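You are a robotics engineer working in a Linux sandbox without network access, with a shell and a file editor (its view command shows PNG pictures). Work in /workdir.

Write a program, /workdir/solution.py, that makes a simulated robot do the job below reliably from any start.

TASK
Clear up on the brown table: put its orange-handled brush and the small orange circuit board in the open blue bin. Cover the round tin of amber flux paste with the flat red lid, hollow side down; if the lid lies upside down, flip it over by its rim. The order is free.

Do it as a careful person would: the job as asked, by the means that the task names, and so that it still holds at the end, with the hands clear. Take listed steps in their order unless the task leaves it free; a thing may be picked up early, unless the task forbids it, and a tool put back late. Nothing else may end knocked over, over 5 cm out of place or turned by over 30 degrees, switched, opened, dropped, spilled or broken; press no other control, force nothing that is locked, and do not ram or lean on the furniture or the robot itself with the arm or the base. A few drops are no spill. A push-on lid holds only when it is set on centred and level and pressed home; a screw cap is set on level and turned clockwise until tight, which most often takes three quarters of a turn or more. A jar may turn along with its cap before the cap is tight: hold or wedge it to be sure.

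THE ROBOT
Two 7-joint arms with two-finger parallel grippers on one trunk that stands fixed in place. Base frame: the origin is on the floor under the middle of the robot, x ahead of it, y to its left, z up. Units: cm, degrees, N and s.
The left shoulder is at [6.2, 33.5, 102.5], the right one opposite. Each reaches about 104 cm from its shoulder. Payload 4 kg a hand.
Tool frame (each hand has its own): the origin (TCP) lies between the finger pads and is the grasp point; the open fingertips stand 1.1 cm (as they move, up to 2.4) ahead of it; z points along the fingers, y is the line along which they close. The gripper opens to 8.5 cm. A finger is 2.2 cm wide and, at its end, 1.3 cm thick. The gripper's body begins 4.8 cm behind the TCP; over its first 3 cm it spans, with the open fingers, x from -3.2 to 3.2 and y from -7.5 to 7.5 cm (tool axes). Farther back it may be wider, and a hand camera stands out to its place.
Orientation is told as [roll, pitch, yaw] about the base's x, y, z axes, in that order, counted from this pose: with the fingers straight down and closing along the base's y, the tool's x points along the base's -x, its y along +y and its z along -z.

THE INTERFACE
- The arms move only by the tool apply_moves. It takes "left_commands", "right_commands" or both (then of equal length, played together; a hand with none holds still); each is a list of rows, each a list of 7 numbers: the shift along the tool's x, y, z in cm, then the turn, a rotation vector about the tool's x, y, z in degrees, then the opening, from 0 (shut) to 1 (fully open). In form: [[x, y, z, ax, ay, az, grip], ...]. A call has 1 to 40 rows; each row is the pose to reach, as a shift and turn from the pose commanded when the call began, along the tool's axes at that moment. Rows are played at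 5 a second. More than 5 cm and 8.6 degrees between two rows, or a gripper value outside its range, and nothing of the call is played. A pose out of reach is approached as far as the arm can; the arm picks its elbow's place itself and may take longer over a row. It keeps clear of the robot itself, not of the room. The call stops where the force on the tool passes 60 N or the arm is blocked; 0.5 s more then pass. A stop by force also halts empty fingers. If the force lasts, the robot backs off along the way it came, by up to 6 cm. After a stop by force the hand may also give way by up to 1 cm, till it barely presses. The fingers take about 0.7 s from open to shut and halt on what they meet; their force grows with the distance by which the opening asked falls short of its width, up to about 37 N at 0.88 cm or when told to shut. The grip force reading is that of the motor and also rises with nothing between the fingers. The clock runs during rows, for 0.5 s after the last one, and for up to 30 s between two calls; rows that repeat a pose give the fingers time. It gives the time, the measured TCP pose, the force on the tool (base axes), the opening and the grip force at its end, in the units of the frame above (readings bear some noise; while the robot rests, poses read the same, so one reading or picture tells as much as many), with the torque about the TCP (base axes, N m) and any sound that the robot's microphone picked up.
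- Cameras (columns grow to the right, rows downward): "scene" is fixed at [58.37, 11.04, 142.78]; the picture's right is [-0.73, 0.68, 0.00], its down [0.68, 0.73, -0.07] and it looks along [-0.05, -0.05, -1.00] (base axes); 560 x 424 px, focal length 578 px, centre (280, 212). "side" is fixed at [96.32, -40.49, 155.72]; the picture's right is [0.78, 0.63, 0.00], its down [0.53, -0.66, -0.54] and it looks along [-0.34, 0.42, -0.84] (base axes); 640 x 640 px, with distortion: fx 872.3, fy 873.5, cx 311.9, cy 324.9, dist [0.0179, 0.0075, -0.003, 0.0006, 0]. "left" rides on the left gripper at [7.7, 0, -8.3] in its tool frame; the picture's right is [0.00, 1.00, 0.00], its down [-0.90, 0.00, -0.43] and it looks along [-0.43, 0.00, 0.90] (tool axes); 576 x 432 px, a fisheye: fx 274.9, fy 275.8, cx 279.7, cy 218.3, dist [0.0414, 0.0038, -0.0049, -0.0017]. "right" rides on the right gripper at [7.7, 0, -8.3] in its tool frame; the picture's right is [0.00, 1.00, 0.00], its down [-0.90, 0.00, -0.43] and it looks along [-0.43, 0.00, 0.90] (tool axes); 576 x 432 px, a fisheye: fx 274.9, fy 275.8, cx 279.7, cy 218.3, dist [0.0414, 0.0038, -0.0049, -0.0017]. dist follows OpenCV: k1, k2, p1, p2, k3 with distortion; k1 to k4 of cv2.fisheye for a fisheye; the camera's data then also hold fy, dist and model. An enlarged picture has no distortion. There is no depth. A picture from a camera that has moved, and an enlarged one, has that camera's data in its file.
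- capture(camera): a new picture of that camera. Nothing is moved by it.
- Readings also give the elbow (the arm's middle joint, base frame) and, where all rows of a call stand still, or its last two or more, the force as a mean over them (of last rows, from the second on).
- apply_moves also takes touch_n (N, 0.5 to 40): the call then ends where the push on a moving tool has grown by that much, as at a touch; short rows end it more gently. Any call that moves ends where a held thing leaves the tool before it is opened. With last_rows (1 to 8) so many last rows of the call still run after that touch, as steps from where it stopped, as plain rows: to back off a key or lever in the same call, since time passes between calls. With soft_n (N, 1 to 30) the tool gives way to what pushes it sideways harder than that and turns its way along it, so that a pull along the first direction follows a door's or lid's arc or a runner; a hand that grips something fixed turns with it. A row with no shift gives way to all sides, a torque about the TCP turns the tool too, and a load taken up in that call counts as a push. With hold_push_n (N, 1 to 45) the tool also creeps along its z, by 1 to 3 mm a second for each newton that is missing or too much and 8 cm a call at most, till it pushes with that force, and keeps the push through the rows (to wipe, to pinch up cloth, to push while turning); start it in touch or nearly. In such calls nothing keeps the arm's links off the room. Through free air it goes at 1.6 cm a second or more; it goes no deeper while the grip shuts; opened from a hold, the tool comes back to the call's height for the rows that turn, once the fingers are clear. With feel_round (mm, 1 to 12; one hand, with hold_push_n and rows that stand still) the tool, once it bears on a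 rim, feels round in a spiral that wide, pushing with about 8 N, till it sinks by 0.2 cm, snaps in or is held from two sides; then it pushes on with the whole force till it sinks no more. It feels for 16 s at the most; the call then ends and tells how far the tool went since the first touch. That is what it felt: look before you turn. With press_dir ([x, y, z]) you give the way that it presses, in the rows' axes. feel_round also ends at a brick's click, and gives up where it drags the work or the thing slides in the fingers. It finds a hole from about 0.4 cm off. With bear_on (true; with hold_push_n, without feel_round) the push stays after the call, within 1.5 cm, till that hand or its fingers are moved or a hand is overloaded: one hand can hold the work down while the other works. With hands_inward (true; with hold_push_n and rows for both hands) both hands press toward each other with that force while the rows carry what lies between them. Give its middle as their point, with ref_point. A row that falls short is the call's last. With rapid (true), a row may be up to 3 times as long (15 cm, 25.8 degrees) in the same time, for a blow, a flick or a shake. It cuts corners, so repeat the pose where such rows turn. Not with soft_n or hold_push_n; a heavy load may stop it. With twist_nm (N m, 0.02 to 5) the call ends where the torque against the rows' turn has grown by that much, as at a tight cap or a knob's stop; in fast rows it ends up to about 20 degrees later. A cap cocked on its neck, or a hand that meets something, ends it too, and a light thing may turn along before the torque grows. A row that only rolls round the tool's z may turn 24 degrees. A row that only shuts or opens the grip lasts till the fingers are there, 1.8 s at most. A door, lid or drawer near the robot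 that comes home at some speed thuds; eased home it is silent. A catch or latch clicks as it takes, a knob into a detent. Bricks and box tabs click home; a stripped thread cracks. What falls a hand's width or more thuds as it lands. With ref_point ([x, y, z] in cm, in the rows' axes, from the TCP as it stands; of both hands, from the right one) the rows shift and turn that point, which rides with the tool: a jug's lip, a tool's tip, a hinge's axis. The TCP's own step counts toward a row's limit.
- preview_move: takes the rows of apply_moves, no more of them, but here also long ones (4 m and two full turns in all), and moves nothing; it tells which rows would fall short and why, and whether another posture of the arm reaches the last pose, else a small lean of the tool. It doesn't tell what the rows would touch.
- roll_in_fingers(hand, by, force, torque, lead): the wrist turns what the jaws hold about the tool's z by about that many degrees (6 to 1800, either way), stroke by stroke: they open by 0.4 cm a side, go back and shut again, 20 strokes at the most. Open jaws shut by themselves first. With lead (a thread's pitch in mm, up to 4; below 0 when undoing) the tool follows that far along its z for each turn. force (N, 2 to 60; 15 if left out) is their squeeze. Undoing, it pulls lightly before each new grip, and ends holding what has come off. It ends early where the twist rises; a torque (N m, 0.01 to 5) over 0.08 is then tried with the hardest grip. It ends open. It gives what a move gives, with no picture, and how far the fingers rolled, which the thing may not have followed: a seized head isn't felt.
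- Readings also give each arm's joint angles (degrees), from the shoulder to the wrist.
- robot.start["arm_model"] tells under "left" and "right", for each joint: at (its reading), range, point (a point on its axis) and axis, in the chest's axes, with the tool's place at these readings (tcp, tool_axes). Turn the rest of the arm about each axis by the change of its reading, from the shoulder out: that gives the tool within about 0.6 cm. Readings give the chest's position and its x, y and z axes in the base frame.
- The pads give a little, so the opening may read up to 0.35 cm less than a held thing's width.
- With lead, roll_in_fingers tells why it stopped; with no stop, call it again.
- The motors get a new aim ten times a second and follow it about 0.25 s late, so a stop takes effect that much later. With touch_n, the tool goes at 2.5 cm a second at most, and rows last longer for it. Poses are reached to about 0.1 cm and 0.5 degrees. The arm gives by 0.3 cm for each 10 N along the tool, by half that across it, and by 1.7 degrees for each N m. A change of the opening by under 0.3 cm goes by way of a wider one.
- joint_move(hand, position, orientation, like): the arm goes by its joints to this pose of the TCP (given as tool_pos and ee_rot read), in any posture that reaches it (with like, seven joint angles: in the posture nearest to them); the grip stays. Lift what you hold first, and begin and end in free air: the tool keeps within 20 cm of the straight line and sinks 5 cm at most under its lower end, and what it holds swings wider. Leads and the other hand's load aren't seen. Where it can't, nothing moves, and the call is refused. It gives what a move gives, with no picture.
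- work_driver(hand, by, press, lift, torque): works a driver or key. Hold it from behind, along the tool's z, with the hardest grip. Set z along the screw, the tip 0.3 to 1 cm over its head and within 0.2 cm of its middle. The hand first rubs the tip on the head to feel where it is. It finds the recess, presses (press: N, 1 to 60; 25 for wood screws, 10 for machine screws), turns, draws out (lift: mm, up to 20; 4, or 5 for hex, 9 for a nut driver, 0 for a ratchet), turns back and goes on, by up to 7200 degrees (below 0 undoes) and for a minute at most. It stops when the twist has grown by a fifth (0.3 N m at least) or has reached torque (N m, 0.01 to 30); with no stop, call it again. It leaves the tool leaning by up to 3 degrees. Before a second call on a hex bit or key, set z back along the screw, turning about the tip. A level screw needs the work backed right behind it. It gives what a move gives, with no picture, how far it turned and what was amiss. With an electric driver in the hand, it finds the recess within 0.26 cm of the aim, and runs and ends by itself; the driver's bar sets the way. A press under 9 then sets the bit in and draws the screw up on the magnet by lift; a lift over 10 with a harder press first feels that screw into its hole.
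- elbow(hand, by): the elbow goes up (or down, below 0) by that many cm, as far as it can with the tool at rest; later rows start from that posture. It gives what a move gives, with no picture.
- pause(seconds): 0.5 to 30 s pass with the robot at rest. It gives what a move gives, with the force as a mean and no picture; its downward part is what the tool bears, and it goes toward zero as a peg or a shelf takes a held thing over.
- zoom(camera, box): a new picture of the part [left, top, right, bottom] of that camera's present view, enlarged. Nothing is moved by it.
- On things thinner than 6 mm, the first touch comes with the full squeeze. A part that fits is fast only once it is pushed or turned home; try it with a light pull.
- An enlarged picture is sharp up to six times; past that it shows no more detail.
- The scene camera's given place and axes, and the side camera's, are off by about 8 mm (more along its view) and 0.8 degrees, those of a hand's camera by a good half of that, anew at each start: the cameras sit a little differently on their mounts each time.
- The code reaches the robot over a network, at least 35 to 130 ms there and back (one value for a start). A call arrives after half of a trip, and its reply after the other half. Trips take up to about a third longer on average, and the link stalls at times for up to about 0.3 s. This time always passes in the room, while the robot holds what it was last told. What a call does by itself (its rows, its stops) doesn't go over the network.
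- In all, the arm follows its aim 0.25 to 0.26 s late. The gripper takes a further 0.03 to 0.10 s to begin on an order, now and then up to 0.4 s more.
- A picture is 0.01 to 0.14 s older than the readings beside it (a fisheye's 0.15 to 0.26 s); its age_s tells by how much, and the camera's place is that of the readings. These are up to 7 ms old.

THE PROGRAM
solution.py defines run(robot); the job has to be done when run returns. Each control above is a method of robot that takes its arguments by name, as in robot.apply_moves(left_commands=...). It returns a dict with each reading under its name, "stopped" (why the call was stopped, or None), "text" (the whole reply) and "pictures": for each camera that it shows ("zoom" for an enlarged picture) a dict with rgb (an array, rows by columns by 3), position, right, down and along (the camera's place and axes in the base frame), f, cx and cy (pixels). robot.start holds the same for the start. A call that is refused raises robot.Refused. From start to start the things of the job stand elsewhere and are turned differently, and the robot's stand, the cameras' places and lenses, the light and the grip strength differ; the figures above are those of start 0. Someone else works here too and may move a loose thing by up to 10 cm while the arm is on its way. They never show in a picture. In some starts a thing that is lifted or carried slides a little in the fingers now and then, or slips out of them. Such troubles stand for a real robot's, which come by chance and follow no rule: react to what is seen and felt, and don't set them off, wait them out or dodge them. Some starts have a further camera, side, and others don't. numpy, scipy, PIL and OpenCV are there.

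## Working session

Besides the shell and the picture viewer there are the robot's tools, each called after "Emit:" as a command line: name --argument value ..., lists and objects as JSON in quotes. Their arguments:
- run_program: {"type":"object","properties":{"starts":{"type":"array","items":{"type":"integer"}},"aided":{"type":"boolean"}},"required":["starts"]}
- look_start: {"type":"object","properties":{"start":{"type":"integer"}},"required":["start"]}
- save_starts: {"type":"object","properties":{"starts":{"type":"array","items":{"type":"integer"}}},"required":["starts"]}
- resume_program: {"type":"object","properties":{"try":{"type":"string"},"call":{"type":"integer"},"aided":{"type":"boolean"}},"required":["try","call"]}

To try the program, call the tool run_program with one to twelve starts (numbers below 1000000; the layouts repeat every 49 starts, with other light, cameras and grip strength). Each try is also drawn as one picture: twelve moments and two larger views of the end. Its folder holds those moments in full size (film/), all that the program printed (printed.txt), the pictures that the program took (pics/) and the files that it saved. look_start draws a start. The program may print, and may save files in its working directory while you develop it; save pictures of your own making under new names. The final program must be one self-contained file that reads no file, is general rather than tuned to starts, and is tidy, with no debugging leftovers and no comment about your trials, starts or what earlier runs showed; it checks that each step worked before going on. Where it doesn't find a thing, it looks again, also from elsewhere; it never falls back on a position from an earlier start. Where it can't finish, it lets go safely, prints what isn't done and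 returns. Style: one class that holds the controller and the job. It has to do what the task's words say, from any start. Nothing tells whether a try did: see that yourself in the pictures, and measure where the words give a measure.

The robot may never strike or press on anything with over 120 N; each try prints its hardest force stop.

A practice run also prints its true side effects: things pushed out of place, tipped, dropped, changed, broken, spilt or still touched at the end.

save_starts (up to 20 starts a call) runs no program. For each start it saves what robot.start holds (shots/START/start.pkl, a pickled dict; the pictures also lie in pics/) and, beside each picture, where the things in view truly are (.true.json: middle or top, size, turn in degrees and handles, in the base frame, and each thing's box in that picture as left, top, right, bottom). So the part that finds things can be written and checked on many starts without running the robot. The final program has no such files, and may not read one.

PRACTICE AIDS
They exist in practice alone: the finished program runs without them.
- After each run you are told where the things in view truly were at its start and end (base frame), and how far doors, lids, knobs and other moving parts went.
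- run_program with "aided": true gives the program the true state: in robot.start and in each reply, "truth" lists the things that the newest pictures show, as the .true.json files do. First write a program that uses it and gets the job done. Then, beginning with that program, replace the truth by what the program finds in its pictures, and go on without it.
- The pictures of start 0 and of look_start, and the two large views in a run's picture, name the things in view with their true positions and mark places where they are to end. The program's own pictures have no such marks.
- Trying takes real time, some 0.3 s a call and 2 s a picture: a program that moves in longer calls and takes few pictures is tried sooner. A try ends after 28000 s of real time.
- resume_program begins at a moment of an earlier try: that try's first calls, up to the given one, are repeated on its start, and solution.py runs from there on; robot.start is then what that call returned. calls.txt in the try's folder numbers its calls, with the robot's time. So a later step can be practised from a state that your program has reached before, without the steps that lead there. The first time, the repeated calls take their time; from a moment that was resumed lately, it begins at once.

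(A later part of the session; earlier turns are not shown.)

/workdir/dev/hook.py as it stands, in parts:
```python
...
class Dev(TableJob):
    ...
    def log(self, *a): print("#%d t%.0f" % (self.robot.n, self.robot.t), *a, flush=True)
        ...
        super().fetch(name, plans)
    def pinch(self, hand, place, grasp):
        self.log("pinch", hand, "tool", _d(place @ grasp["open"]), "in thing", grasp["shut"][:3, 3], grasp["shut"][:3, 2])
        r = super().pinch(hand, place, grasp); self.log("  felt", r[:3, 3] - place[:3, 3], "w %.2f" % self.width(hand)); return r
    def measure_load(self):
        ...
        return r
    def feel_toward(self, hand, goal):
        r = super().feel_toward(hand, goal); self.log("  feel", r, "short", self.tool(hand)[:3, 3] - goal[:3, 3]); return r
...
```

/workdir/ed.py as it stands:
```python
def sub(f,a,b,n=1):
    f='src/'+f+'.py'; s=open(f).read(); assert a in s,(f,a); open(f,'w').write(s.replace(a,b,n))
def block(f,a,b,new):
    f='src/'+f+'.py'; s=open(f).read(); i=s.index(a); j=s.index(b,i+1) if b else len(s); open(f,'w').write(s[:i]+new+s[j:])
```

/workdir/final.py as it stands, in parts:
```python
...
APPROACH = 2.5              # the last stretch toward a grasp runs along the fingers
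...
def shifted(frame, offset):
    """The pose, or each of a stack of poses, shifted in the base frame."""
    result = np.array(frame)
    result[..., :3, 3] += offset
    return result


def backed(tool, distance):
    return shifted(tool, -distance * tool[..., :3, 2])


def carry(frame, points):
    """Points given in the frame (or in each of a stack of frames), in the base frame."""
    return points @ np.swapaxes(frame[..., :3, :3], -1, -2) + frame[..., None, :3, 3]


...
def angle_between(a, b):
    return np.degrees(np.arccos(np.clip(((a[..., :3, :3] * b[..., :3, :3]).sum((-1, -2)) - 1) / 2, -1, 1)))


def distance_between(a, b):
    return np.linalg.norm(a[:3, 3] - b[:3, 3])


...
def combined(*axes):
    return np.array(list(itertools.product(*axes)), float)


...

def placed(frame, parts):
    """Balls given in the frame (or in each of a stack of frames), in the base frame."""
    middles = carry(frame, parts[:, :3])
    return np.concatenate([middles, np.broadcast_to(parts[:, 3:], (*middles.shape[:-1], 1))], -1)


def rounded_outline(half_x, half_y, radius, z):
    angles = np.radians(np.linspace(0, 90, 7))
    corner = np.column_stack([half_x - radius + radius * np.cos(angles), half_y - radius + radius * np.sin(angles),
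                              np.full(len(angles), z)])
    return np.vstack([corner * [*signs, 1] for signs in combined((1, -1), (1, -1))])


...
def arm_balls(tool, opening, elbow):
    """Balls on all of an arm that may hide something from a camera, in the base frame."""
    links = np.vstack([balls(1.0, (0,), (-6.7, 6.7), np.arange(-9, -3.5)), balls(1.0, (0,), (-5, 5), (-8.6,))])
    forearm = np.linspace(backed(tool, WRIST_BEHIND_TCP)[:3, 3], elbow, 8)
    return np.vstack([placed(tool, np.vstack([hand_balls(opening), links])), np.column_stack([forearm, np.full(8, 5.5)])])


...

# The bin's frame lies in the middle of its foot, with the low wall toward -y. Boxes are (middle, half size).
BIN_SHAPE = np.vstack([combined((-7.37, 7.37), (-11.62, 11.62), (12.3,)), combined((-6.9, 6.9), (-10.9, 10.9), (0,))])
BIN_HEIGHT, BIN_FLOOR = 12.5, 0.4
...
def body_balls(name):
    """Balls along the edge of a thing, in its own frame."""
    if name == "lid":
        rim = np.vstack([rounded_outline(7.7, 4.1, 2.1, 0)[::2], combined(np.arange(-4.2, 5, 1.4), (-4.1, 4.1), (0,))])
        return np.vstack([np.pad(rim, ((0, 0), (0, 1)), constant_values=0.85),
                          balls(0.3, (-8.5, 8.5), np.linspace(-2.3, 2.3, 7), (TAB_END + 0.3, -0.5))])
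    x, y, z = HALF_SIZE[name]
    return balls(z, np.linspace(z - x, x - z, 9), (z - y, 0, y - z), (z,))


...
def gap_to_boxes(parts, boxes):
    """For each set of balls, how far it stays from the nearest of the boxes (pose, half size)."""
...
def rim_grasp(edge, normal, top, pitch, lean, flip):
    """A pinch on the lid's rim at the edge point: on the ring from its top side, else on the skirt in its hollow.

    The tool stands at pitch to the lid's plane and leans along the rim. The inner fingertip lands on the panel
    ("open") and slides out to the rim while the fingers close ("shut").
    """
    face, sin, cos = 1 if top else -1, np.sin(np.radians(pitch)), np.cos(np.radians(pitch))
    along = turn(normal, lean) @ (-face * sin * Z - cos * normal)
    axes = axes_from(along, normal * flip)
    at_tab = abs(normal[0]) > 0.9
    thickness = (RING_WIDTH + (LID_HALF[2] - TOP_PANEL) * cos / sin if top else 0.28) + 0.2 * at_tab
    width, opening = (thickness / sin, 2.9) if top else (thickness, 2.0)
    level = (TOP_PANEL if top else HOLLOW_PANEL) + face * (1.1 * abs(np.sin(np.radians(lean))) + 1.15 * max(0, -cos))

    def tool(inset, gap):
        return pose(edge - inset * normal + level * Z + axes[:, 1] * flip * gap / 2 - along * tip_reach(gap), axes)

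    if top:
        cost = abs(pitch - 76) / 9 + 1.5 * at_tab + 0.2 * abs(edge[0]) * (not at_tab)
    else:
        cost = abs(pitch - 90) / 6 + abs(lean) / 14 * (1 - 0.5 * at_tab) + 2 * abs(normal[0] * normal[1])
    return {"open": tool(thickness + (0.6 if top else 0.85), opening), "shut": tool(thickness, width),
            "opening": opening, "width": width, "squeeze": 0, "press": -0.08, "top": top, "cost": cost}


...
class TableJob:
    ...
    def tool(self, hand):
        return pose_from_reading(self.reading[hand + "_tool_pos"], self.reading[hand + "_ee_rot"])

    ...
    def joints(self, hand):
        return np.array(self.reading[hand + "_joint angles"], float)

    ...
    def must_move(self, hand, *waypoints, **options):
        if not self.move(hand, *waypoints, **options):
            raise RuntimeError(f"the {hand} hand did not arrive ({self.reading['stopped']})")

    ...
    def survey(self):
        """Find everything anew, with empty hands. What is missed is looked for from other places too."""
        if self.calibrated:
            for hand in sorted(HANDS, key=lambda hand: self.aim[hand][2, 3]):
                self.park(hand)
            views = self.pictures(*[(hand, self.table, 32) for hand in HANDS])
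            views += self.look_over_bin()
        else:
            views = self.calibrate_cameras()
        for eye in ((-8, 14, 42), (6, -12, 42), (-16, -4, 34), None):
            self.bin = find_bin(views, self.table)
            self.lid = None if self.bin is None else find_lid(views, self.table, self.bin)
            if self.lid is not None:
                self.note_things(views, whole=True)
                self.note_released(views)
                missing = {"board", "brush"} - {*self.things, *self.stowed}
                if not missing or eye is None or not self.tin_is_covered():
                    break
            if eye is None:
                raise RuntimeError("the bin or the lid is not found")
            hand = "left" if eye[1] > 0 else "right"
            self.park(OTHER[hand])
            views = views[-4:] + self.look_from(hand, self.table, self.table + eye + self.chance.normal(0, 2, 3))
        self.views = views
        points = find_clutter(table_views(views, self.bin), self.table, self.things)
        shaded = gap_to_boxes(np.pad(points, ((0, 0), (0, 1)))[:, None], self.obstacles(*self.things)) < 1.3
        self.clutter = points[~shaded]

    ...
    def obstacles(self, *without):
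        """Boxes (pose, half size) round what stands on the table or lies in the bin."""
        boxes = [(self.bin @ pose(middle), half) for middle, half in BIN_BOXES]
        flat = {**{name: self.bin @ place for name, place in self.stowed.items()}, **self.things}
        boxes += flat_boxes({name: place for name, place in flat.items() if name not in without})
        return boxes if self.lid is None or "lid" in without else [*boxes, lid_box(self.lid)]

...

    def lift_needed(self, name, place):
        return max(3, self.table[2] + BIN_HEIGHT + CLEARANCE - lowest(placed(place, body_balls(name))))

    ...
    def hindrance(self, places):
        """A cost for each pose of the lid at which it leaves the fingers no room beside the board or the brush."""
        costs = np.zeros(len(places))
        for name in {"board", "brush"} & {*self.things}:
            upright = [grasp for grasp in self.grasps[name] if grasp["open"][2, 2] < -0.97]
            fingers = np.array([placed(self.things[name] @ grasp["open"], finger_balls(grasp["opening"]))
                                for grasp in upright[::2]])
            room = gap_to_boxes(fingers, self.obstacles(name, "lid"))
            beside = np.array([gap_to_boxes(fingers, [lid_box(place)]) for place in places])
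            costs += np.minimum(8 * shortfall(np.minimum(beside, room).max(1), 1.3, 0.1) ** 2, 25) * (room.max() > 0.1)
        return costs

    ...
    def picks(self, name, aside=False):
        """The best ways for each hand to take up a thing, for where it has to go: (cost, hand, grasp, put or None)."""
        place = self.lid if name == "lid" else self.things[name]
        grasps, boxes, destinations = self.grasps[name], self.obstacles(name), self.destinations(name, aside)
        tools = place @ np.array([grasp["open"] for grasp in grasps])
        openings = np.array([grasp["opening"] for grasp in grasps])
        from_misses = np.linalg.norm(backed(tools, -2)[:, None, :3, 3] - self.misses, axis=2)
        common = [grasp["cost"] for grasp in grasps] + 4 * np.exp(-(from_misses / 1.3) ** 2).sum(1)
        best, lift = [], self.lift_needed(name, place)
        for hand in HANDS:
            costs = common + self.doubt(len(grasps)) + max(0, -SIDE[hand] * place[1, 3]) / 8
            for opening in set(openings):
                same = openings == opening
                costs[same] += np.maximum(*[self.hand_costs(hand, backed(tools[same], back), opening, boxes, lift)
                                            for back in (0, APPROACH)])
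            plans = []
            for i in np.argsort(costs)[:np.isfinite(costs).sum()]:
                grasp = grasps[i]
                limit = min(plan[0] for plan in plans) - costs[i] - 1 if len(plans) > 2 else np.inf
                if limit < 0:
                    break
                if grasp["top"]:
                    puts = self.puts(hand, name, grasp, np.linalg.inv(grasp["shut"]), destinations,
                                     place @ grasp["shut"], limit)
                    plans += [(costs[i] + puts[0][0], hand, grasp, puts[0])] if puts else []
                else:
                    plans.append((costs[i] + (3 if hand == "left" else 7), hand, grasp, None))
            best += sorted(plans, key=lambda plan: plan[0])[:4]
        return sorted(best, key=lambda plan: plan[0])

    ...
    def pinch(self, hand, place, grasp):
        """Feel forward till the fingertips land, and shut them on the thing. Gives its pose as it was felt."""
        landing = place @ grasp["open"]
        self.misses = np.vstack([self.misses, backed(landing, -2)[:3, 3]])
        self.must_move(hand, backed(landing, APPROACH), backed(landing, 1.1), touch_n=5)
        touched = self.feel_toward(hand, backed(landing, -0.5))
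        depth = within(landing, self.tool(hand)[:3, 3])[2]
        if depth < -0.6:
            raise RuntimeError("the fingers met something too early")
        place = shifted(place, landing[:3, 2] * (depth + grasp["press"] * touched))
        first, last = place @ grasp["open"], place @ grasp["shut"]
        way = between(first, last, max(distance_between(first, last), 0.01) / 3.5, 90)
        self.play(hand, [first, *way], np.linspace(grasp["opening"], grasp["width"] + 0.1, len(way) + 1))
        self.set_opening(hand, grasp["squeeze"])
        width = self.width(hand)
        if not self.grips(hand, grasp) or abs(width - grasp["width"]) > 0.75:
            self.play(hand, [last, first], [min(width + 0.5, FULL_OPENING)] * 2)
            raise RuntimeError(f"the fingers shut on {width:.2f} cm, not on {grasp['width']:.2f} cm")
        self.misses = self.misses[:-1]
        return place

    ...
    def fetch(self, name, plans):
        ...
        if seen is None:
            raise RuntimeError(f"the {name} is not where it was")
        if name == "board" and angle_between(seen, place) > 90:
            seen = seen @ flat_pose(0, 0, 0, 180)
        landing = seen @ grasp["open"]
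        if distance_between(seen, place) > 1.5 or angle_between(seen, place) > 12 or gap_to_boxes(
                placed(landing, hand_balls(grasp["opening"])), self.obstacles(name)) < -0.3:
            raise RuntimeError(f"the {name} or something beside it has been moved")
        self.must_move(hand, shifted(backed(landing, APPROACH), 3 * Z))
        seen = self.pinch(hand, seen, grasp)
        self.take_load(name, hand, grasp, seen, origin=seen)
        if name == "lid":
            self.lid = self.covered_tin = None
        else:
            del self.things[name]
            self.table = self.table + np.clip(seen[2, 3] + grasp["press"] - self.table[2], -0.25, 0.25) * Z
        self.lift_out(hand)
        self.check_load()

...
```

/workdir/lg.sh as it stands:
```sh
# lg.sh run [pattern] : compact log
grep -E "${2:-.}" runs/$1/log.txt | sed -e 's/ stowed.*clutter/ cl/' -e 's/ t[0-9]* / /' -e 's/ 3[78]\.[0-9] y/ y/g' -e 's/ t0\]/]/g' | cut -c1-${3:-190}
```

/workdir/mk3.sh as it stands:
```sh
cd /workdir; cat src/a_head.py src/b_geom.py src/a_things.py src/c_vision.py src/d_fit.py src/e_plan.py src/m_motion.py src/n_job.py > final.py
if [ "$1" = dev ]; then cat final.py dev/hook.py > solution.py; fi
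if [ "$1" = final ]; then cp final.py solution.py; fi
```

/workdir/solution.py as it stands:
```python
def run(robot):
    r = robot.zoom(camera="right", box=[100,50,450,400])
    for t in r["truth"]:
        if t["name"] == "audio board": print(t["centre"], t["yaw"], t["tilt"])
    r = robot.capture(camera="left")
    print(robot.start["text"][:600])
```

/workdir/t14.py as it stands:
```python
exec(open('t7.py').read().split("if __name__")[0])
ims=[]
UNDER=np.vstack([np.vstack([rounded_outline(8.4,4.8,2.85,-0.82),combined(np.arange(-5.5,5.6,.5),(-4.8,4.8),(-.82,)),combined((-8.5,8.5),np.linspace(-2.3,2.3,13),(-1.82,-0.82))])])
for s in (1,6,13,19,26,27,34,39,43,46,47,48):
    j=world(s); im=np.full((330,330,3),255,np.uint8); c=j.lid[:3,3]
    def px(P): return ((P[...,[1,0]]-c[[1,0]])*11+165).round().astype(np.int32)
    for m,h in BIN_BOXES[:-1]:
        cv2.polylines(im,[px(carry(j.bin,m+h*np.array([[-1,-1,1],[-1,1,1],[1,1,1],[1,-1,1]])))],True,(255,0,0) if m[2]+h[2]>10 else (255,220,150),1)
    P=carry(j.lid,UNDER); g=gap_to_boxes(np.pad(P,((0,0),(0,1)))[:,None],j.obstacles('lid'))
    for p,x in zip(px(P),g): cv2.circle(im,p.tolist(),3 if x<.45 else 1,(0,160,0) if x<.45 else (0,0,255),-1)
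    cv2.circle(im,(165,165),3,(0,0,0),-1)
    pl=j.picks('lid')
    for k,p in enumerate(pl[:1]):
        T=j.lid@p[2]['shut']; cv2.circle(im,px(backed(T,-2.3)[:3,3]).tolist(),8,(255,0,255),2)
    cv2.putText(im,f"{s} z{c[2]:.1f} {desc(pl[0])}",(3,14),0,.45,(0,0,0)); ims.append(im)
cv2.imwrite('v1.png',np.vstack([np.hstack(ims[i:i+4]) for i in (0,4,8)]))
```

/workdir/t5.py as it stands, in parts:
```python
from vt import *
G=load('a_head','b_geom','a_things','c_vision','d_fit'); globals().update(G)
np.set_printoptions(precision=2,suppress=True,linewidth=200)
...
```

```bash
cd /workdir; python3 - <<'E'
from ed import *
sub('a_things','''
# The bin's frame''','''LID_UNDERSIDE = np.vstack([rounded_outline(8.4, 4.8, 2.85, -0.82),
                           combined(np.arange(-5.5, 5.6, 0.5), (-4.8, 4.8), (-0.82,)),
                           combined((-8.5, 8.5), np.linspace(-2.3, 2.3, 9), (TAB_END, -0.82)),
                           combined(np.arange(-7, 7.1, 0.5), np.arange(-3.5, 3.6, 0.5), (HOLLOW_PANEL,))])

# The bin's frame''')
sub('e_plan','''    return {"open": tool(thickness + (0.6 if top else 0.85), opening), "shut": tool(thickness, width),
            "opening": opening, "width": width, "squeeze": 0, "press": -0.08, "top": top, "cost": cost}''','''    return {"open": tool(thickness + (0.6 if top else 0.85), opening), "shut": tool(thickness, width),
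            "opening": opening, "width": width, "squeeze": 0, "press": -0.08, "top": top, "cost": cost,
            "spot": edge - 2 * normal}''')
sub('n_job','''    def lift_needed(''','''    def overhang(self, name, grasps):
        """For a lid that rests on the bin: how far beyond its support the finger of each grasp would land."""
        if name != "lid" or self.lid[2, 3] < self.table[2] + 5 or self.lid[2, 2] < 0:
            return np.zeros(len(grasps))
        gaps = gap_to_boxes(as_balls(carry(self.lid, LID_UNDERSIDE))[:, None], self.obstacles("lid"))
        support = cv2.convexHull(LID_UNDERSIDE[gaps < max(gaps.min(), 0) + 0.4, :2].astype(np.float32))
        return np.maximum(0, [-cv2.pointPolygonTest(support, grasp["spot"][:2], True) for grasp in grasps])

    def lift_needed(''')
sub('a_things','''def placed(''','''def as_balls(points, radius=0.0):
    return np.column_stack([points, np.full(len(points), radius)])


def placed(''')
sub('a_things','np.column_stack([forearm, np.full(8, 5.5)])','as_balls(forearm, 5.5)')
sub('a_things','np.pad(rim, ((0, 0), (0, 1)), constant_values=0.85),\n                          balls','as_balls(rim, 0.85),\n                          balls')
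sub('m_motion','np.pad(points, ((0, 0), (0, 1)))[:, None]','as_balls(points)[:, None]')
sub('n_job','''        common = [grasp["cost"] for grasp in grasps] + 4 * np.exp(-(from_misses / 1.3) ** 2).sum(1)
''','''        common = ([grasp["cost"] for grasp in grasps] + 4 * np.exp(-(from_misses / 1.3) ** 2).sum(1)
                  + 2 * np.minimum(self.overhang(name, grasps), 3.5))
''')
sub('n_job','''    def pinch(self, hand, place, grasp):
        """Feel forward till the fingertips land, and shut them on the thing. Gives its pose as it was felt."""''','''    def pinch(self, hand, place, grasp, firm=True):
        """Feel forward till the fingertips land, and shut them on the thing. Gives its pose as it was felt.

        A thing that isn't firm there would tip before it is felt, so the fingers go hardly past where it is seen.
        """''')
sub('n_job','backed(landing, -0.5))','backed(landing, -0.5 if firm else -0.12))')
sub('n_job','''        seen = self.pinch(hand, seen, grasp)
''','''        seen = self.pinch(hand, seen, grasp, firm=self.overhang(name, [grasp])[0] < 0.5)
''')
sub('n_job','1.3, 0.1) ** 2, 25)','1.3, 0.1) ** 2, 45)')
E
sed -i 's/def pinch(self, hand, place, grasp):/def pinch(self, hand, place, grasp, firm=True):/; s/r = super().pinch(hand, place, grasp)/r = super().pinch(hand, place, grasp, firm)/; s/grasp\["shut"\]\[:3, 2\])$/grasp["shut"][:3, 2], "" if firm else "LOOSE")/' dev/hook.py
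python3 - <<'E'
s=open('dev/hook.py').read()
s=s.replace('''    def feel_toward(''','''    def must_move(self, hand, *w, **k):
        try: super().must_move(hand, *w, **k)
        except RuntimeError:
            self.log("  short %.1f cm %.1f deg" % (distance_between(w[-1], self.tool(hand)), angle_between(w[-1], self.tool(hand))), self.joints(hand), [l[:200] for l in self.reading["text"].split("\\n") if "short" in l or "reach" in l]); raise
    def feel_toward(''')
open('dev/hook.py','w').write(s)
E
sed -i 's/^UNDER=.*/UNDER=LID_UNDERSIDE/; s/cv2.circle(im,p.tolist(),3 if x<.45 else 1,/cv2.circle(im,p.tolist(),3 if x<max(g.min(),0)+.4 else 0,/; s/if x<.45 else (0,0,255)/if x<max(g.min(),0)+.4 else (0,0,255)/' t14.py; python3 t14.py
```

```text
(no output)
```

View /workdir/v1.png

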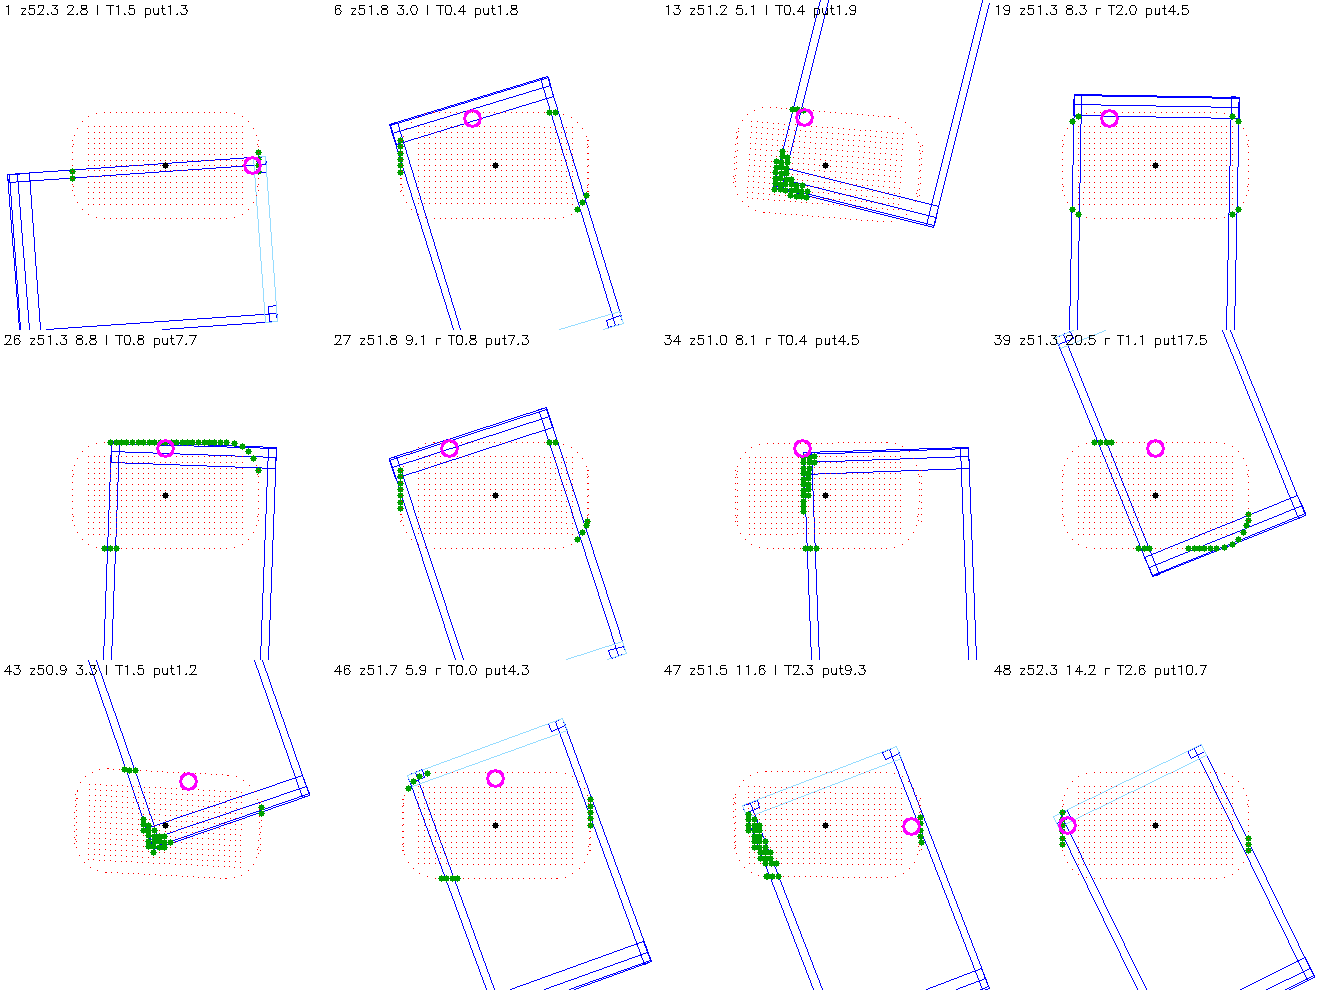

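Emit:
resume_program --try "022_start9" --call 99 --aided true

```text
start 9: the program ran to its end; ended at 157 s after 2 calls; force stops 0; side effects: brown table is still touched; picture: runs/024_start9/film.png
truly, at the start (base frame, cm): flat brush middle [49.1, -2.3, 38.5], turned 16.0 degrees; parts bin middle [64.7, 16.7, 44.2], turned -99.0 degrees; audio board middle [39.5, 11.6, 38.7], turned 147.0 degrees; lid middle [58.4, 13.5, 46.7], turned -99.0 degrees; tin of flux paste middle [70.1, -4.7, 38.8], turned -111.0 degrees; brass lug middle [49.5, -6.2, 38.1], turned -89.0 degrees; piece of sleeving middle [44.7, -10.4, 38.3]; screw middle [42.2, -2.4, 38.3], turned -170.0 degrees
truly, at the end (base frame, cm): flat brush middle [49.1, -2.3, 38.5], turned 16.0 degrees; parts bin middle [64.6, 16.4, 44.2], turned -98.0 degrees; audio board middle [46.6, 14.9, 38.7], turned 142.0 degrees; lid middle [70.0, -5.2, 39.6], turned 161.0 degrees; tin of flux paste middle [70.1, -4.7, 38.8], turned -111.0 degrees; screw middle [42.2, -2.4, 38.3], turned -170.0 degrees; brass lug middle [49.5, -6.2, 38.1], turned -89.0 degrees; brown table middle [55.9, 4.1, 19.0], turned -90.0 degrees; piece of sleeving middle [44.7, -10.4, 38.3]; long lamp board middle [36.8, 2.1, 0.4], turned -92.0 degrees; black mains lead connector middle [27.3, 7.3, 0.5], turned -7.0 degrees; scrap board middle [27.6, -1.8, 0.8], turned -57.0 degrees; fan rotor middle [56.3, -43.0, 39.4], turned to -0.0 degrees (shut 0.0, open 360.0); yellow screwdriver middle [23.9, -6.2, 0.6], turned 116.0 degrees
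truly, parts that move: fan rotor turns from 0 (shut) to 360 (open) degrees: -0 at the start, -0 to -0 on the way, -0 at the end; fan head turns from 0 (shut) to 25 (open) degrees: -0 at the start, -0 to -0 on the way, -0 at the end
[46.6, 14.9, 38.7] 142.0 0
t: 157.0
left_tool_pos: [38.2, 9.04, 39.49]
left_ee_rot: [0.1, 11.9, 57.0]
left_force: [-0.7, 0.8, 0.7]
left_ft_torque: [0.01, -0.04, 0.01]
left_grip_width: 8.05
left_grasp_force: 0.1
left_joint angles: [11.8, 95.2, -20.3, 90.8, 99.4, 9.4, 12.4]
left_elbow: [47.12, 24.97, 98.83]
right_tool_pos: [50.97, -21.33, 78.08]
right_ee_rot: [32.7, -7.6, -5.6]
right_force: [-0.1, -0.4, 0.5]
right_ft_torque: [0.04, 0.0, 0.02]
right_grip_width: 8.53
right_grasp_force: 0.0
right_joint angles: [-39.7, 57.4, -51.1, 114.4, 28.2, 16.8, 158.1]
right_elbow: [32.53, -56.0, 125.79]
left joints allow a turn about th
```

```bash
cd /workdir; python3 - <<'E'
from ed import *
sub('n_job','''        self.must_move(hand, shifted(backed(landing, APPROACH), 3 * Z))
''','''        self.must_move(hand, shifted(backed(landing, APPROACH), 3 * Z), touch_n=5)
''')
E
sh mk3.sh dev
```

```text
(no output)
```

Emit:
run_program --starts '[1,48,47,43,34,46,7,11,18,32,38,45]' --aided true

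```text
start 1: the program ran to its end; ended at 267 s after 147 calls; force stops 0; side effects: none; picture: runs/025_start1/film.png
truly, at the start (base frame, cm): flat brush middle [49.1, -2.3, 38.5], turned 16.0 degrees; parts bin middle [66.8, 10.4, 44.2], turned -176.0 degrees; audio board middle [44.6, 13.1, 38.7], turned 5.0 degrees; lid middle [59.3, 12.5, 52.3], turned -90.0 degrees; tin of flux paste middle [55.3, -11.4, 38.8], turned 7.0 degrees; piece of sleeving middle [44.7, -10.4, 38.3]; brass lug middle [49.5, -6.2, 38.1], turned -89.0 degrees; screw middle [42.2, -2.4, 38.3], turned -170.0 degrees; fan rotor middle [56.3, -43.0, 39.4], turned to -0.0 degrees (shut 0.0, open 360.0)
truly, at the end (base frame, cm): flat brush middle [66.9, 10.4, 39.5], turned 91.0 degrees; parts bin middle [66.8, 10.4, 44.2], turned -176.0 degrees; audio board middle [67.8, 12.1, 39.1], turned 93.0 degrees; lid middle [55.2, -11.1, 39.8], turned 23.0 degrees; tin of flux paste middle [55.3, -11.4, 38.8], turned 7.0 degrees; piece of sleeving middle [44.7, -10.4, 38.3]; brass lug middle [49.5, -6.2, 38.1], turned -89.0 degrees; fan rotor middle [56.3, -43.0, 39.4], turned to -0.0 degrees (shut 0.0, open 360.0); screw middle [42.2, -2.4, 38.3], turned -170.0 degrees
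truly, parts that move: fan rotor turns from 0 (shut) to 360 (open) degrees: -0 at the start, -0 to -0 on the way, -0 at the end; fan head turns from 0 (shut) to 25 (open) degrees: -0 at the start, -0 to -0 on the way, -0 at the end; small pliers handle turns from 0 (shut) to 30 (open) degrees: 0 at the start, 0 to 0 on the way, 0 at the end
The job is done.

start 48: the program ran to its end; ended at 239 s after 141 calls; force stops 0; side effects: none; picture: runs/025_start48/film.png
truly, at the start (base frame, cm): flat brush middle [49.1, -7.3, 38.5], turned 16.0 degrees; parts bin middle [65.8, 10.1, 44.2], turned -64.0 degrees; audio board middle [55.1, -12.5, 38.7], turned -89.0 degrees; lid middle [59.3, 7.5, 52.3], turned -90.0 degrees; tin of flux paste middle [65.5, -14.7, 38.8], turned -112.0 degrees; piece of sleeving middle [44.7, -15.4, 38.3]; brass lug middle [49.5, -11.2, 38.1], turned -89.0 degrees; screw middle [42.2, -7.3, 38.3], turned -170.0 degrees; fan rotor middle [56.3, -48.0, 39.4], turned to -0.0 degrees (shut 0.0, open 360.0)
truly, at the end (base frame, cm): flat brush middle [66.1, 9.3, 38.9], turned 11.0 degrees; parts bin middle [65.8, 10.1, 44.2], turned -64.0 degrees; audio board middle [63.0, 8.6, 40.1], turned -108.0 degrees; lid middle [66.0, -14.7, 39.6], turned -89.0 degrees; tin of flux paste middle [65.5, -14.7, 38.8], turned -112.0 degrees; piece of sleeving middle [44.7, -15.4, 38.3]; brass lug middle [49.2, -11.2, 38.1], turned -89.0 degrees; screw middle [42.2, -7.3, 38.3], turned -170.0 degrees
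truly, parts that move: fan rotor turns from 0 (shut) to 360 (open) degrees: -0 at the start, -0 to -0 on the way, -0 at the end; fan head turns from 0 (shut) to 25 (open) degrees: -0 at the start, -0 to -0 on the way, -0 at the end
The job is done.

start 47: the program ran to its end; ended at 288 s after 166 calls; force stops 0; side effects: none; picture: runs/025_start47/film.png
truly, at the start (base frame, cm): flat brush middle [49.1, -2.3, 38.5], turned 16.0 degrees; parts bin middle [65.6, 16.1, 44.2], turned -69.0 degrees; audio board middle [58.7, -12.2, 38.7], turned 94.0 degrees; lid middle [59.1, 12.4, 51.5], turned -90.0 degrees; tin of flux paste middle [69.8, -10.6, 38.8], turned -152.0 degrees; piece of sleeving middle [44.7, -10.4, 38.3]; brass lug middle [49.5, -6.2, 38.1], turned -89.0 degrees; screw middle [42.2, -2.3, 38.3], turned -170.0 degrees
truly, at the end (base frame, cm): flat brush middle [65.4, 16.0, 38.9], turned 22.0 degrees; parts bin middle [65.6, 16.1, 44.2], turned -69.0 degrees; audio board middle [62.9, 14.8, 40.1], turned 142.0 degrees; lid middle [70.0, -10.7, 39.6], turned -84.0 degrees; tin of flux paste middle [69.8, -10.6, 38.8], turned -152.0 degrees; piece of sleeving middle [44.7, -10.4, 38.3]; brass lug middle [49.5, -6.2, 38.1], turned -89.0 degrees; fan rotor middle [56.3, -43.0, 39.4], turned to -0.0 degrees (shut 0.0, open 360.0); screw middle [42.2, -2.3, 38.3], turned -170.0 degrees
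truly, parts that move: fan rotor turns from 0 (shut) to 360 (open) degrees: -0 at the start, -0 to -0 on the way, -0 at the end; fan head turns from 0 (shut) to 25 (open) degrees: -0 at the start, -0 to -0 on the way, -0 at the end
Trying again: the fingers shut on 5.94 cm, not on 6.30 cm
The job is done.

start 43: the program ran to its end; ended at 236 s after 139 calls; force stops 0; side effects: none; picture: runs/025_start43/film.png
truly, at the start (base frame, cm): flat brush middle [49.1, -2.3, 38.5], turned 16.0 degrees; parts bin middle [48.5, 14.3, 44.2], turned -71.0 degrees; audio board middle [65.5, -2.7, 38.7], turned -84.0 degrees; lid middle [59.9, 12.1, 50.9], turned -93.0 degrees; tin of flux paste middle [69.7, 12.9, 38.8], turned 143.0 degrees
truly, at the end (base frame, cm): flat brush middle [48.6, 13.9, 38.9], turned 19.0 degrees; parts bin middle [48.5, 14.3, 44.2], turned -71.0 degrees; audio board middle [45.7, 12.9, 40.1], turned -102.0 degrees; lid middle [69.8, 13.6, 39.8], turned -89.0 degrees; tin of flux paste middle [69.7, 12.9, 38.8], turned 143.0 degrees; piece of sleeving middle [44.7, -10.4, 38.3]; brass lug middle [49.5, -6.2, 38.1], turned -89.0 degrees; fan rotor middle [56.3, -43.0, 39.4], turned to -0.0 degrees (shut 0.0, open 360.0); screw middle [42.2, -2.3, 38.3], turned -170.0 degrees
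truly, parts that move: fan rotor turns from 0 (shut) to 360 (open) degrees: -0 at the start, -0 to -0 on the way, -0 at the end; small pliers handle turns from 0 (shut) to 30 (open) degrees: 0 at the start, 0 to 0 on the way, 0 at the end; fan head turns from 0 (shut) to 25 (open) degrees: -0 at the start, -0 to -0 on the way, -0 at the end
Trying again: the board has left the fingers
The job is done.

start 34: the program ran to its end; ended at 274 s after 141 calls; force stops 0; side effects: none; picture: runs/025_start34/film.png
truly, at the start (base frame, cm): flat brush middle [49.1, -2.3, 38.5], turned 16.0 degrees; parts bin middle [66.8, 18.2, 44.2], turned 92.0 degrees; audio board middle [55.1, -7.5, 38.7], turned -89.0 degrees; lid middle [59.2, 12.3, 51.0], turned -90.0 degrees; tin of flux paste middle [64.4, 2.2, 38.8], turned -57.0 degrees
truly, at the end (base frame, cm): flat brush middle [66.8, 18.1, 38.9], turned 17.0 degrees; parts bin middle [66.8, 18.2, 44.2], turned 92.0 degrees; audio board middle [65.4, 18.2, 40.1], turned -59.0 degrees; lid middle [64.6, 2.3, 39.8], turned -36.0 degrees; tin of flux paste middle [64.4, 2.2, 38.8], turned -57.0 degrees; piece of sleeving middle [44.7, -10.4, 38.3]; brass lug middle [49.4, -6.2, 38.1], turned -89.0 degrees; fan rotor middle [56.3, -43.0, 39.4], turned to -0.0 degrees (shut 0.0, open 360.0); screw middle [42.2, -2.4, 38.3], turned -170.0 degrees
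truly, parts that move: fan rotor turns from 0 (shut) to 360 (open) degrees: -0 at the start, -0 to -0 on the way, -0 at the end; small pliers handle turns from 0 (shut) to 30 (open) degrees: 0 at the start, 0 to 0 on the way, 0 at the end; fan head turns from 0 (shut) to 25 (open) degrees: -0 at the start, -0 to -0 on the way, -0 at the end
The job is done.

start 46: the program ran to its end; ended at 249 s after 139 calls; force stops 0; side effects: none; picture: runs/025_start46/film.png
truly, at the start (base frame, cm): flat brush middle [49.1, -2.3, 38.5], turned 16.0 degrees; parts bin middle [63.2, 15.5, 44.2], turned -70.0 degrees; audio board middle [55.8, -13.1, 38.7], turned -74.0 degrees; lid middle [59.3, 12.4, 51.7], turned -90.0 degrees; tin of flux paste middle [73.7, -8.1, 38.8], turned -63.0 degrees; piece of sleeving middle [44.7, -10.4, 38.3]; brass lug middle [49.5, -6.2, 38.1], turned -89.0 degrees; screw middle [42.2, -2.4, 38.3], turned -170.0 degrees; fan rotor middle [56.3, -43.0, 39.4], turned to -0.0 degrees (shut 0.0, open 360.0)
truly, at the end (base frame, cm): flat brush middle [63.1, 15.5, 38.9], turned 18.0 degrees; parts bin middle [63.2, 15.5, 44.2], turned -70.0 degrees; audio board middle [61.7, 14.7, 40.1], turned -42.0 degrees; lid middle [73.7, -7.5, 39.8], turned -89.0 degrees; tin of flux paste middle [73.7, -8.1, 38.8], turned -63.0 degrees; piece of sleeving middle [44.7, -10.4, 38.3]; brass lug middle [49.5, -6.2, 38.1], turned -89.0 degrees; fan rotor middle [56.3, -43.0, 39.4], turned to -0.0 degrees (shut 0.0, open 360.0); screw middle [42.2, -2.3, 38.3], turned -170.0 degrees
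truly, parts that move: fan rotor turns from 0 (shut) to 360 (open) degrees: -0 at the start, -0 to -0 on the way, -0 at the end; fan head turns from 0 (shut) to 25 (open) degrees: -0 at the start, -0 to -0 on the way, -0 at the end
The job is done.

start 7: the program ran to its end; ended at 380 s after 209 calls; force stops 0; side effects: none; picture: runs/025_start7/film.png
truly, at the start (base frame, cm): flat brush middle [54.1, -7.3, 38.5], turned 16.0 degrees; parts bin middle [74.6, 9.3, 44.2], turned 169.0 degrees; audio board middle [77.8, -18.8, 38.7], turned 82.0 degrees; lid middle [54.5, 7.3, 39.9], turned -112.0 degrees; tin of flux paste middle [55.8, 1.9, 38.8], turned -29.0 degrees; piece of sleeving middle [49.7, -15.4, 38.3]; brass lug middle [54.5, -11.2, 38.1], turned -89.0 degrees; fan rotor middle [61.3, -48.0, 39.4], turned to -0.0 degrees (shut 0.0, open 360.0)
truly, at the end (base frame, cm): flat brush middle [75.5, 9.4, 38.9], turned -88.0 degrees; parts bin middle [74.5, 9.3, 44.2], turned 169.0 degrees; audio board middle [76.7, 12.1, 40.1], turned 15.0 degrees; lid middle [56.0, 2.0, 39.8], turned 42.0 degrees; tin of flux paste middle [55.8, 1.9, 38.8], turned -29.0 degrees; piece of sleeving middle [49.7, -15.4, 38.3]; brass lug middle [54.5, -11.2, 38.1], turned -89.0 degrees; screw middle [47.2, -7.4, 38.3], turned -170.0 degrees
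truly, parts that move: fan rotor turns from 0 (shut) to 360 (open) degrees: -0 at the start, -0 to -0 on the way, -0 at the end; fan head turns from 0 (shut) to 25 (open) degrees: -0 at the start, -0 to -0 on the way, -0 at the end
The job is done.

start 11: the program ran to its end; ended at 282 s after 161 calls; force stops 0; side effects: none; picture: runs/025_start11/film.png
truly, at the start (base frame, cm): flat brush middle [49.1, -2.3, 38.5], turned 16.0 degrees; parts bin middle [54.4, 15.8, 44.2], turned -69.0 degrees; audio board middle [55.1, -7.5, 38.7], turned -89.0 degrees; lid middle [59.8, 13.4, 47.0], turned -90.0 degrees; tin of flux paste middle [71.3, -12.4, 38.8], turned 90.0 degrees; piece of sleeving middle [44.7, -10.4, 38.3]; brass lug middle [49.5, -6.2, 38.1], turned -89.0 degrees; screw middle [42.2, -2.4, 38.3], turned -170.0 degrees; fan rotor middle [56.3, -43.0, 39.4], turned to -0.0 degrees (shut 0.0, open 360.0)
truly, at the end (base frame, cm): flat brush middle [54.0, 16.6, 38.9], turned 37.0 degrees; parts bin middle [54.4, 15.8, 44.2], turned -69.0 degrees; audio board middle [54.3, 15.8, 40.1], turned -110.0 degrees; lid middle [71.4, -12.3, 39.6], turned 144.0 degrees; tin of flux paste middle [71.3, -12.4, 38.8], turned 90.0 degrees; piece of sleeving middle [44.7, -10.4, 38.3]; brass lug middle [49.2, -6.2, 38.1], turned -89.0 degrees; fan rotor middle [56.3, -43.0, 39.4], turned to -0.0 degrees (shut 0.0, open 360.0); screw middle [42.2, -2.4, 38.3], turned -170.0 degrees
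truly, parts that move: fan rotor turns from 0 (shut) to 360 (open) degrees: -0 at the start, -0 to -0 on the way, -0 at the end; fan head turns from 0 (shut) to 25 (open) degrees: -0 at the start, -0 to -0 on the way, -0 at the end
Trying again: the left hand did not arrive (None)
The job is done.

start 18: the program ran to its end; ended at 267 s after 167 calls; force stops 0; side effects: none; picture: runs/025_start18/film.png
truly, at the start (base frame, cm): flat brush middle [49.1, -7.3, 38.5], turned 16.0 degrees; parts bin middle [61.5, 5.9, 44.2], turned 89.0 degrees; audio board middle [55.1, -12.5, 38.7], turned -89.0 degrees; lid middle [60.0, 6.8, 45.6], turned -90.0 degrees; tin of flux paste middle [67.1, -19.3, 38.8], turned -5.0 degrees
truly, at the end (base frame, cm): flat brush middle [61.4, 6.8, 38.9], turned 15.0 degrees; parts bin middle [61.5, 5.8, 44.2], turned 89.0 degrees; audio board middle [62.9, 5.7, 40.2], turned -61.0 degrees; lid middle [67.0, -19.4, 39.6], turned -78.0 degrees; tin of flux paste middle [67.1, -19.3, 38.8], turned -5.0 degrees; piece of sleeving middle [44.7, -15.4, 38.3]; brass lug middle [48.9, -11.2, 38.1], turned -89.0 degrees; screw middle [42.2, -7.4, 38.3], turned -170.0 degrees
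truly, parts that move: fan rotor turns from 0 (shut) to 360 (open) degrees: -0 at the start, -0 to -0 on the way, -0 at the end; fan head turns from 0 (shut) to 25 (open) degrees: -0 at the start, -0 to -0 on the way, -0 at the end
The job is done.

start 32: the program ran to its end; ended at 326 s after 191 calls; force stops 0; side effects: none; picture: runs/025_start32/film.png
truly, at the start (base frame, cm): flat brush middle [49.1, -7.3, 38.5], turned 16.0 degrees; parts bin middle [61.2, 11.2, 44.2], turned 64.0 degrees; audio board middle [55.1, -12.5, 38.7], turned -89.0 degrees; lid middle [61.4, 6.9, 46.5], turned -63.0 degrees; tin of flux paste middle [71.4, -18.3, 38.8], turned -98.0 degrees
truly, at the end (base frame, cm): flat brush middle [60.9, 10.9, 38.9], turned -12.0 degrees; parts bin middle [61.1, 11.0, 44.2], turned 64.0 degrees; audio board middle [62.5, 10.3, 40.2], turned -71.0 degrees; lid middle [71.4, -18.3, 39.6], turned 132.0 degrees; tin of flux paste middle [71.4, -18.3, 38.8], turned -98.0 degrees; piece of sleeving middle [44.7, -15.4, 38.3]; brass lug middle [49.4, -11.2, 38.1], turned -89.0 degrees; screw middle [42.2, -7.4, 38.3], turned -170.0 degrees
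truly, parts that move: fan rotor turns from 0 (shut) to 360 (open) degrees: -0 at the start, -0 to -0 on the way, -0 at the end; fan head turns from 0 (shut) to 25 (open) degrees: -0 at the start, -0 to -0 on the way, -0 at the end
The job is done.

start 38: the program ran to its end; ended at 257 s after 145 calls; force stops 0; side effects: none; picture: runs/025_start38/film.png
truly, at the start (base frame, cm): flat brush middle [54.1, -2.3, 38.5], turned 16.0 degrees; parts bin middle [58.5, 14.1, 44.2], turned -76.0 degrees; audio board middle [60.1, -7.5, 38.7], turned -89.0 degrees; lid middle [64.6, 12.7, 46.4], turned -90.0 degrees; tin of flux paste middle [77.8, 8.2, 38.8], turned 80.0 degrees; piece of sleeving middle [49.7, -10.4, 38.3]; brass lug middle [54.5, -6.2, 38.1], turned -89.0 degrees
truly, at the end (base frame, cm): flat brush middle [58.4, 12.8, 38.9], turned 13.0 degrees; parts bin middle [58.6, 14.0, 44.2], turned -76.0 degrees; audio board middle [55.5, 13.1, 40.1], turned -107.0 degrees; lid middle [77.9, 7.4, 39.8], turned -83.0 degrees; tin of flux paste middle [77.8, 8.2, 38.8], turned 80.0 degrees; piece of sleeving middle [49.7, -10.4, 38.3]; brass lug middle [54.3, -6.2, 38.1], turned -89.0 degrees; screw middle [47.2, -2.3, 38.3], turned -170.0 degrees
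truly, parts that move: fan rotor turns from 0 (shut) to 360 (open) degrees: -0 at the start, -0 to -0 on the way, -0 at the end; fan head turns from 0 (shut) to 25 (open) degrees: -0 at the start, -0 to -0 on the way, -0 at the end
Trying again: no hand gets to the lid
The job is done.

start 45: the program ran to its end; ended at 480 s after 261 calls; force stops 0; side effects: none; picture: runs/025_start45/film.png
truly, at the start (base frame, cm): flat brush middle [49.1, -2.3, 38.5], turned 16.0 degrees; parts bin middle [69.4, 13.0, 44.2], turned -172.0 degrees; audio board middle [55.1, -7.5, 38.7], turned -89.0 degrees; lid middle [53.8, 17.1, 39.8], turned -89.0 degrees; tin of flux paste middle [55.5, 10.6, 38.8], turned -178.0 degrees; brass lug middle [49.5, -6.2, 38.1], turned -89.0 degrees; piece of sleeving middle [44.7, -10.4, 38.3]
truly, at the end (base frame, cm): flat brush middle [69.9, 14.4, 38.9], turned -68.0 degrees; parts bin middle [69.4, 13.0, 44.2], turned -172.0 degrees; audio board middle [69.1, 13.1, 40.2], turned -126.0 degrees; lid middle [55.8, 10.8, 39.8], turned 102.0 degrees; tin of flux paste middle [55.6, 10.6, 38.8], turned -178.0 degrees; piece of sleeving middle [44.7, -10.4, 38.3]; brass lug middle [49.2, -6.1, 38.1], turned -90.0 degrees; fan rotor middle [56.3, -43.0, 39.4], turned to -0.0 degrees (shut 0.0, open 360.0); screw middle [42.2, -2.3, 38.3], turned -170.0 degrees
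truly, parts that move: fan rotor turns from 0 (shut) to 360 (open) degrees: -0 at the start, -0 to -0 on the way, -0 at the end; fan head turns from 0 (shut) to 25 (open) degrees: -0 at the start, -0 to -0 on the way, -0 at the end; small pliers handle turns from 0 (shut) to 30 (open) degrees: 0 at the start, 0 to 0 on the way, 0 at the end
Trying again: the board has left the fingers
Trying again: the board has left the fingers
Trying again: the board has left the fingers
Trying again: the lid has left the fingers
The job is done.
```

```bash
cd /workdir; for s in 47 43 11 38; do echo == $s; sh lg.sh 025_start$s . 330 | grep -B4 -A1 Trying | grep -v -E "fetch [lb]" | cut -c1-330; done;  echo == 45;  sh lg.sh 025_start45 'survey|pinch|stop|Trying|felt' 150 | cut -c1-150; grep -h "no travel" runs/025_*/log.txt | cut -c1-250
```

```text
== 47
#107 glance v15 bi li bo 
#108 pinch right tool [59.9 -12.1 39.5 y5 t168] in thing [1.13 0.   1.98] [ 0.21  0.   -0.98]  
#110   feel True short [-0.18 -0.01  0.73] 
Trying again: the fingers shut on 5.94 cm, not on 6.30 cm ['fetch', 'fetch', 'pinch', 'pinch']
#124 survey v17 bi li board[58.6 -8.0 y12](e-0.05,-0.30) cl 109 
== 43
#114   feel True short [-0.15 -0.04  0.55] 
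#116   felt [ 0.02  0.   -0.11] w 6.26 
#123 glance v16 bi li 
#123 lower board [45.7 13.2 39.1 y-12 t10] tool [45.8 13.2 41.3 y-12 t178] 
Trying again: the board has left the fingers ['deliver', 'lower', 'lower', 'feel_toward', 'feel_toward', 'move', 'play', 'lose_load']
#137 survey v18 bi li cl 102 
== 11
#34   felt [ 0.03 -0.06 -0.08] w 1.39 
#39 load v5 True moved 0.29 cm 1.4 deg [58.3 14.3 62.0 y90 t58] (e-0.08,0.24,0.09 t58) w 1.39 
#42 glance v6 bi ti bo br 
#45   short 8.3 cm 41.6 deg [  0.5  88.  -62.5  76.4  89.8  45.7 175.1] ['left hand out of reach, approached as far as the arm can: row 2 (row 2: joint 7 at its end (1 is at the shoulder); short by 0.5 cm and 2.0 degrees)'] 
Trying again: the left hand did not arrive (None) ['deliver', 'travel', 'travel', 'must_move', 'must_move']
#48 load v7 True moved 0.19 cm 1.1 deg [69.6 -1.7 58.3 y11 t21] (e-0.12,0.00,0.28 t22) w 1.39 
== 38
#21 survey v3 bin[58.5 14.2 y-77](e0.01,0.06) lid[64.6 12.7 46.3 y90 t51](e0.00,0.01,-0.12 t51) tin[77.9 8.2 y0](e0.15,0.05) board[60.0 -7.2 y1](e-0.05,0.25) brush[54.2 -2.0 y15](e0.15,0.25) cl 95 
Trying again: no hand gets to the lid ['fetch', 'fetch']
#32 survey v5 bi li ti bo br cl 93 
== 45
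#21 survey v3 bin[69.4 13.2 y-172](e0.01,0.23) lid[53.7 17.3 39.8 y92 t171](e-0.06,0.21,-0.02 t173) board[55.0 -7.3 y-179](e-0.05,0.20) brush[49.1 -2.
#32 pinch left tool [46.0 -3.2 40.6 y17 t161] in thing [-3.28  0.    2.62] [ 0.33  0.   -0.95]  
#36   felt [ 0.08  0.02 -0.23] w 1.70 
#58 survey v7 bi li bo cl 196 
#65 pinch left tool [57.7 -7.4 39.5 y1 t168] in thing [-2.63  0.    1.98] [-0.21  0.   -0.98]  
   #68 stop: stopped in row 5 (left hand): the held thing left the tool; the commanded pose is now the  
#69   felt [ 0.04  0.   -0.21] w 6.30 
   #71 stop: stopped in row 9 (left hand): the held thing left the tool; the commanded pose is now the  
Trying again: the board has left the fingers ['fetch', 'fetch', 'lift_out', 'must_move', 'must_move', 'move', 'play', 'lose_load']
#82 survey v10 bi li bo cl 173 
#91 pinch left tool [55.9 -7.2 39.6 y1 t161] in thing [-0.92  0.    2.05] [-0.33  0.   -0.95]  
#95   felt [ 0.06  0.   -0.18] w 6.31 
   #97 stop: stopped in row 10 (left hand): the held thing left the tool; the commanded pose is now the 
Trying again: the board has left the fingers ['fetch', 'fetch', 'lift_out', 'must_move', 'must_move', 'move', 'play', 'lose_load']
#108 survey v13 bi li bo cl 201 
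#117 pinch left tool [54.4 -7.1 39.6 y-1 t161] in thing [0.58 0.   2.05] [-0.33  0.   -0.95]  
#121   felt [ 0.05 -0.   -0.15] w 6.27 
   #123 stop: stopped in row 9 (left hand): the held thing left the tool; the commanded pose is now the  
Trying again: the board has left the fingers ['fetch', 'fetch', 'lift_out', 'must_move', 'must_move', 'move', 'play', 'lose_load']
#134 survey v16 bi li bo cl 196 
#143 pinch left tool [57.7 -7.1 39.5 y-1 t168] in thing [-2.63  0.    1.98] [-0.21  0.   -0.98]  
#147   felt [ 0.04 -0.   -0.18] w 6.29 
#170 survey v20 bi li cl 205 
#177 pinch left tool [48.4 21.2 40.6 y-87 t168] in thing [-4.2   4.76 -2.2 ] [ 0. -0.  1.]  
#181   felt [-0.09  0.03  0.48] w 0.30 
   #183 stop: stopped in row 1 (left hand): the held thing left the tool; the commanded pose is now the  
Trying again: the lid has left the fingers ['fetch', 'fetch', 'lift_out', 'must_move', 'must_move', 'move', 'play', 'lose_load']
#193 survey v23 bi li cl 186 
#201 pinch left tool [48.7 14.9 41.1 y94 t167] in thing [-2.1  -4.76 -2.2 ] [0. 0. 1.]  
#205   felt [-0.14  0.04  0.61] w 0.28 
#223 pinch right tool [50.3 -6.0 63.3 y-179 t117] in thing [ 2.1  -5.3   2.21] [ 0.    0.47 -0.88]  
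#227   felt [-0.03 -0.18  0.09] w 1.42 
#259 survey v32 bi lid[55.7 11.0 40.0 y102 t1](e-0.15,0.22,0.23 t0) cl 125 
#165 t313   no travel right [52.3 -16.5 69.9 y-180 t116] [4.1, 11.7, 9.9, 4.3] ['right hand would fall short: row 5 (row 5: the arm would meet the other arm; short by 13.2 cm and 0.0 degrees; no clear posture reaches the last pose from here; it does 
```

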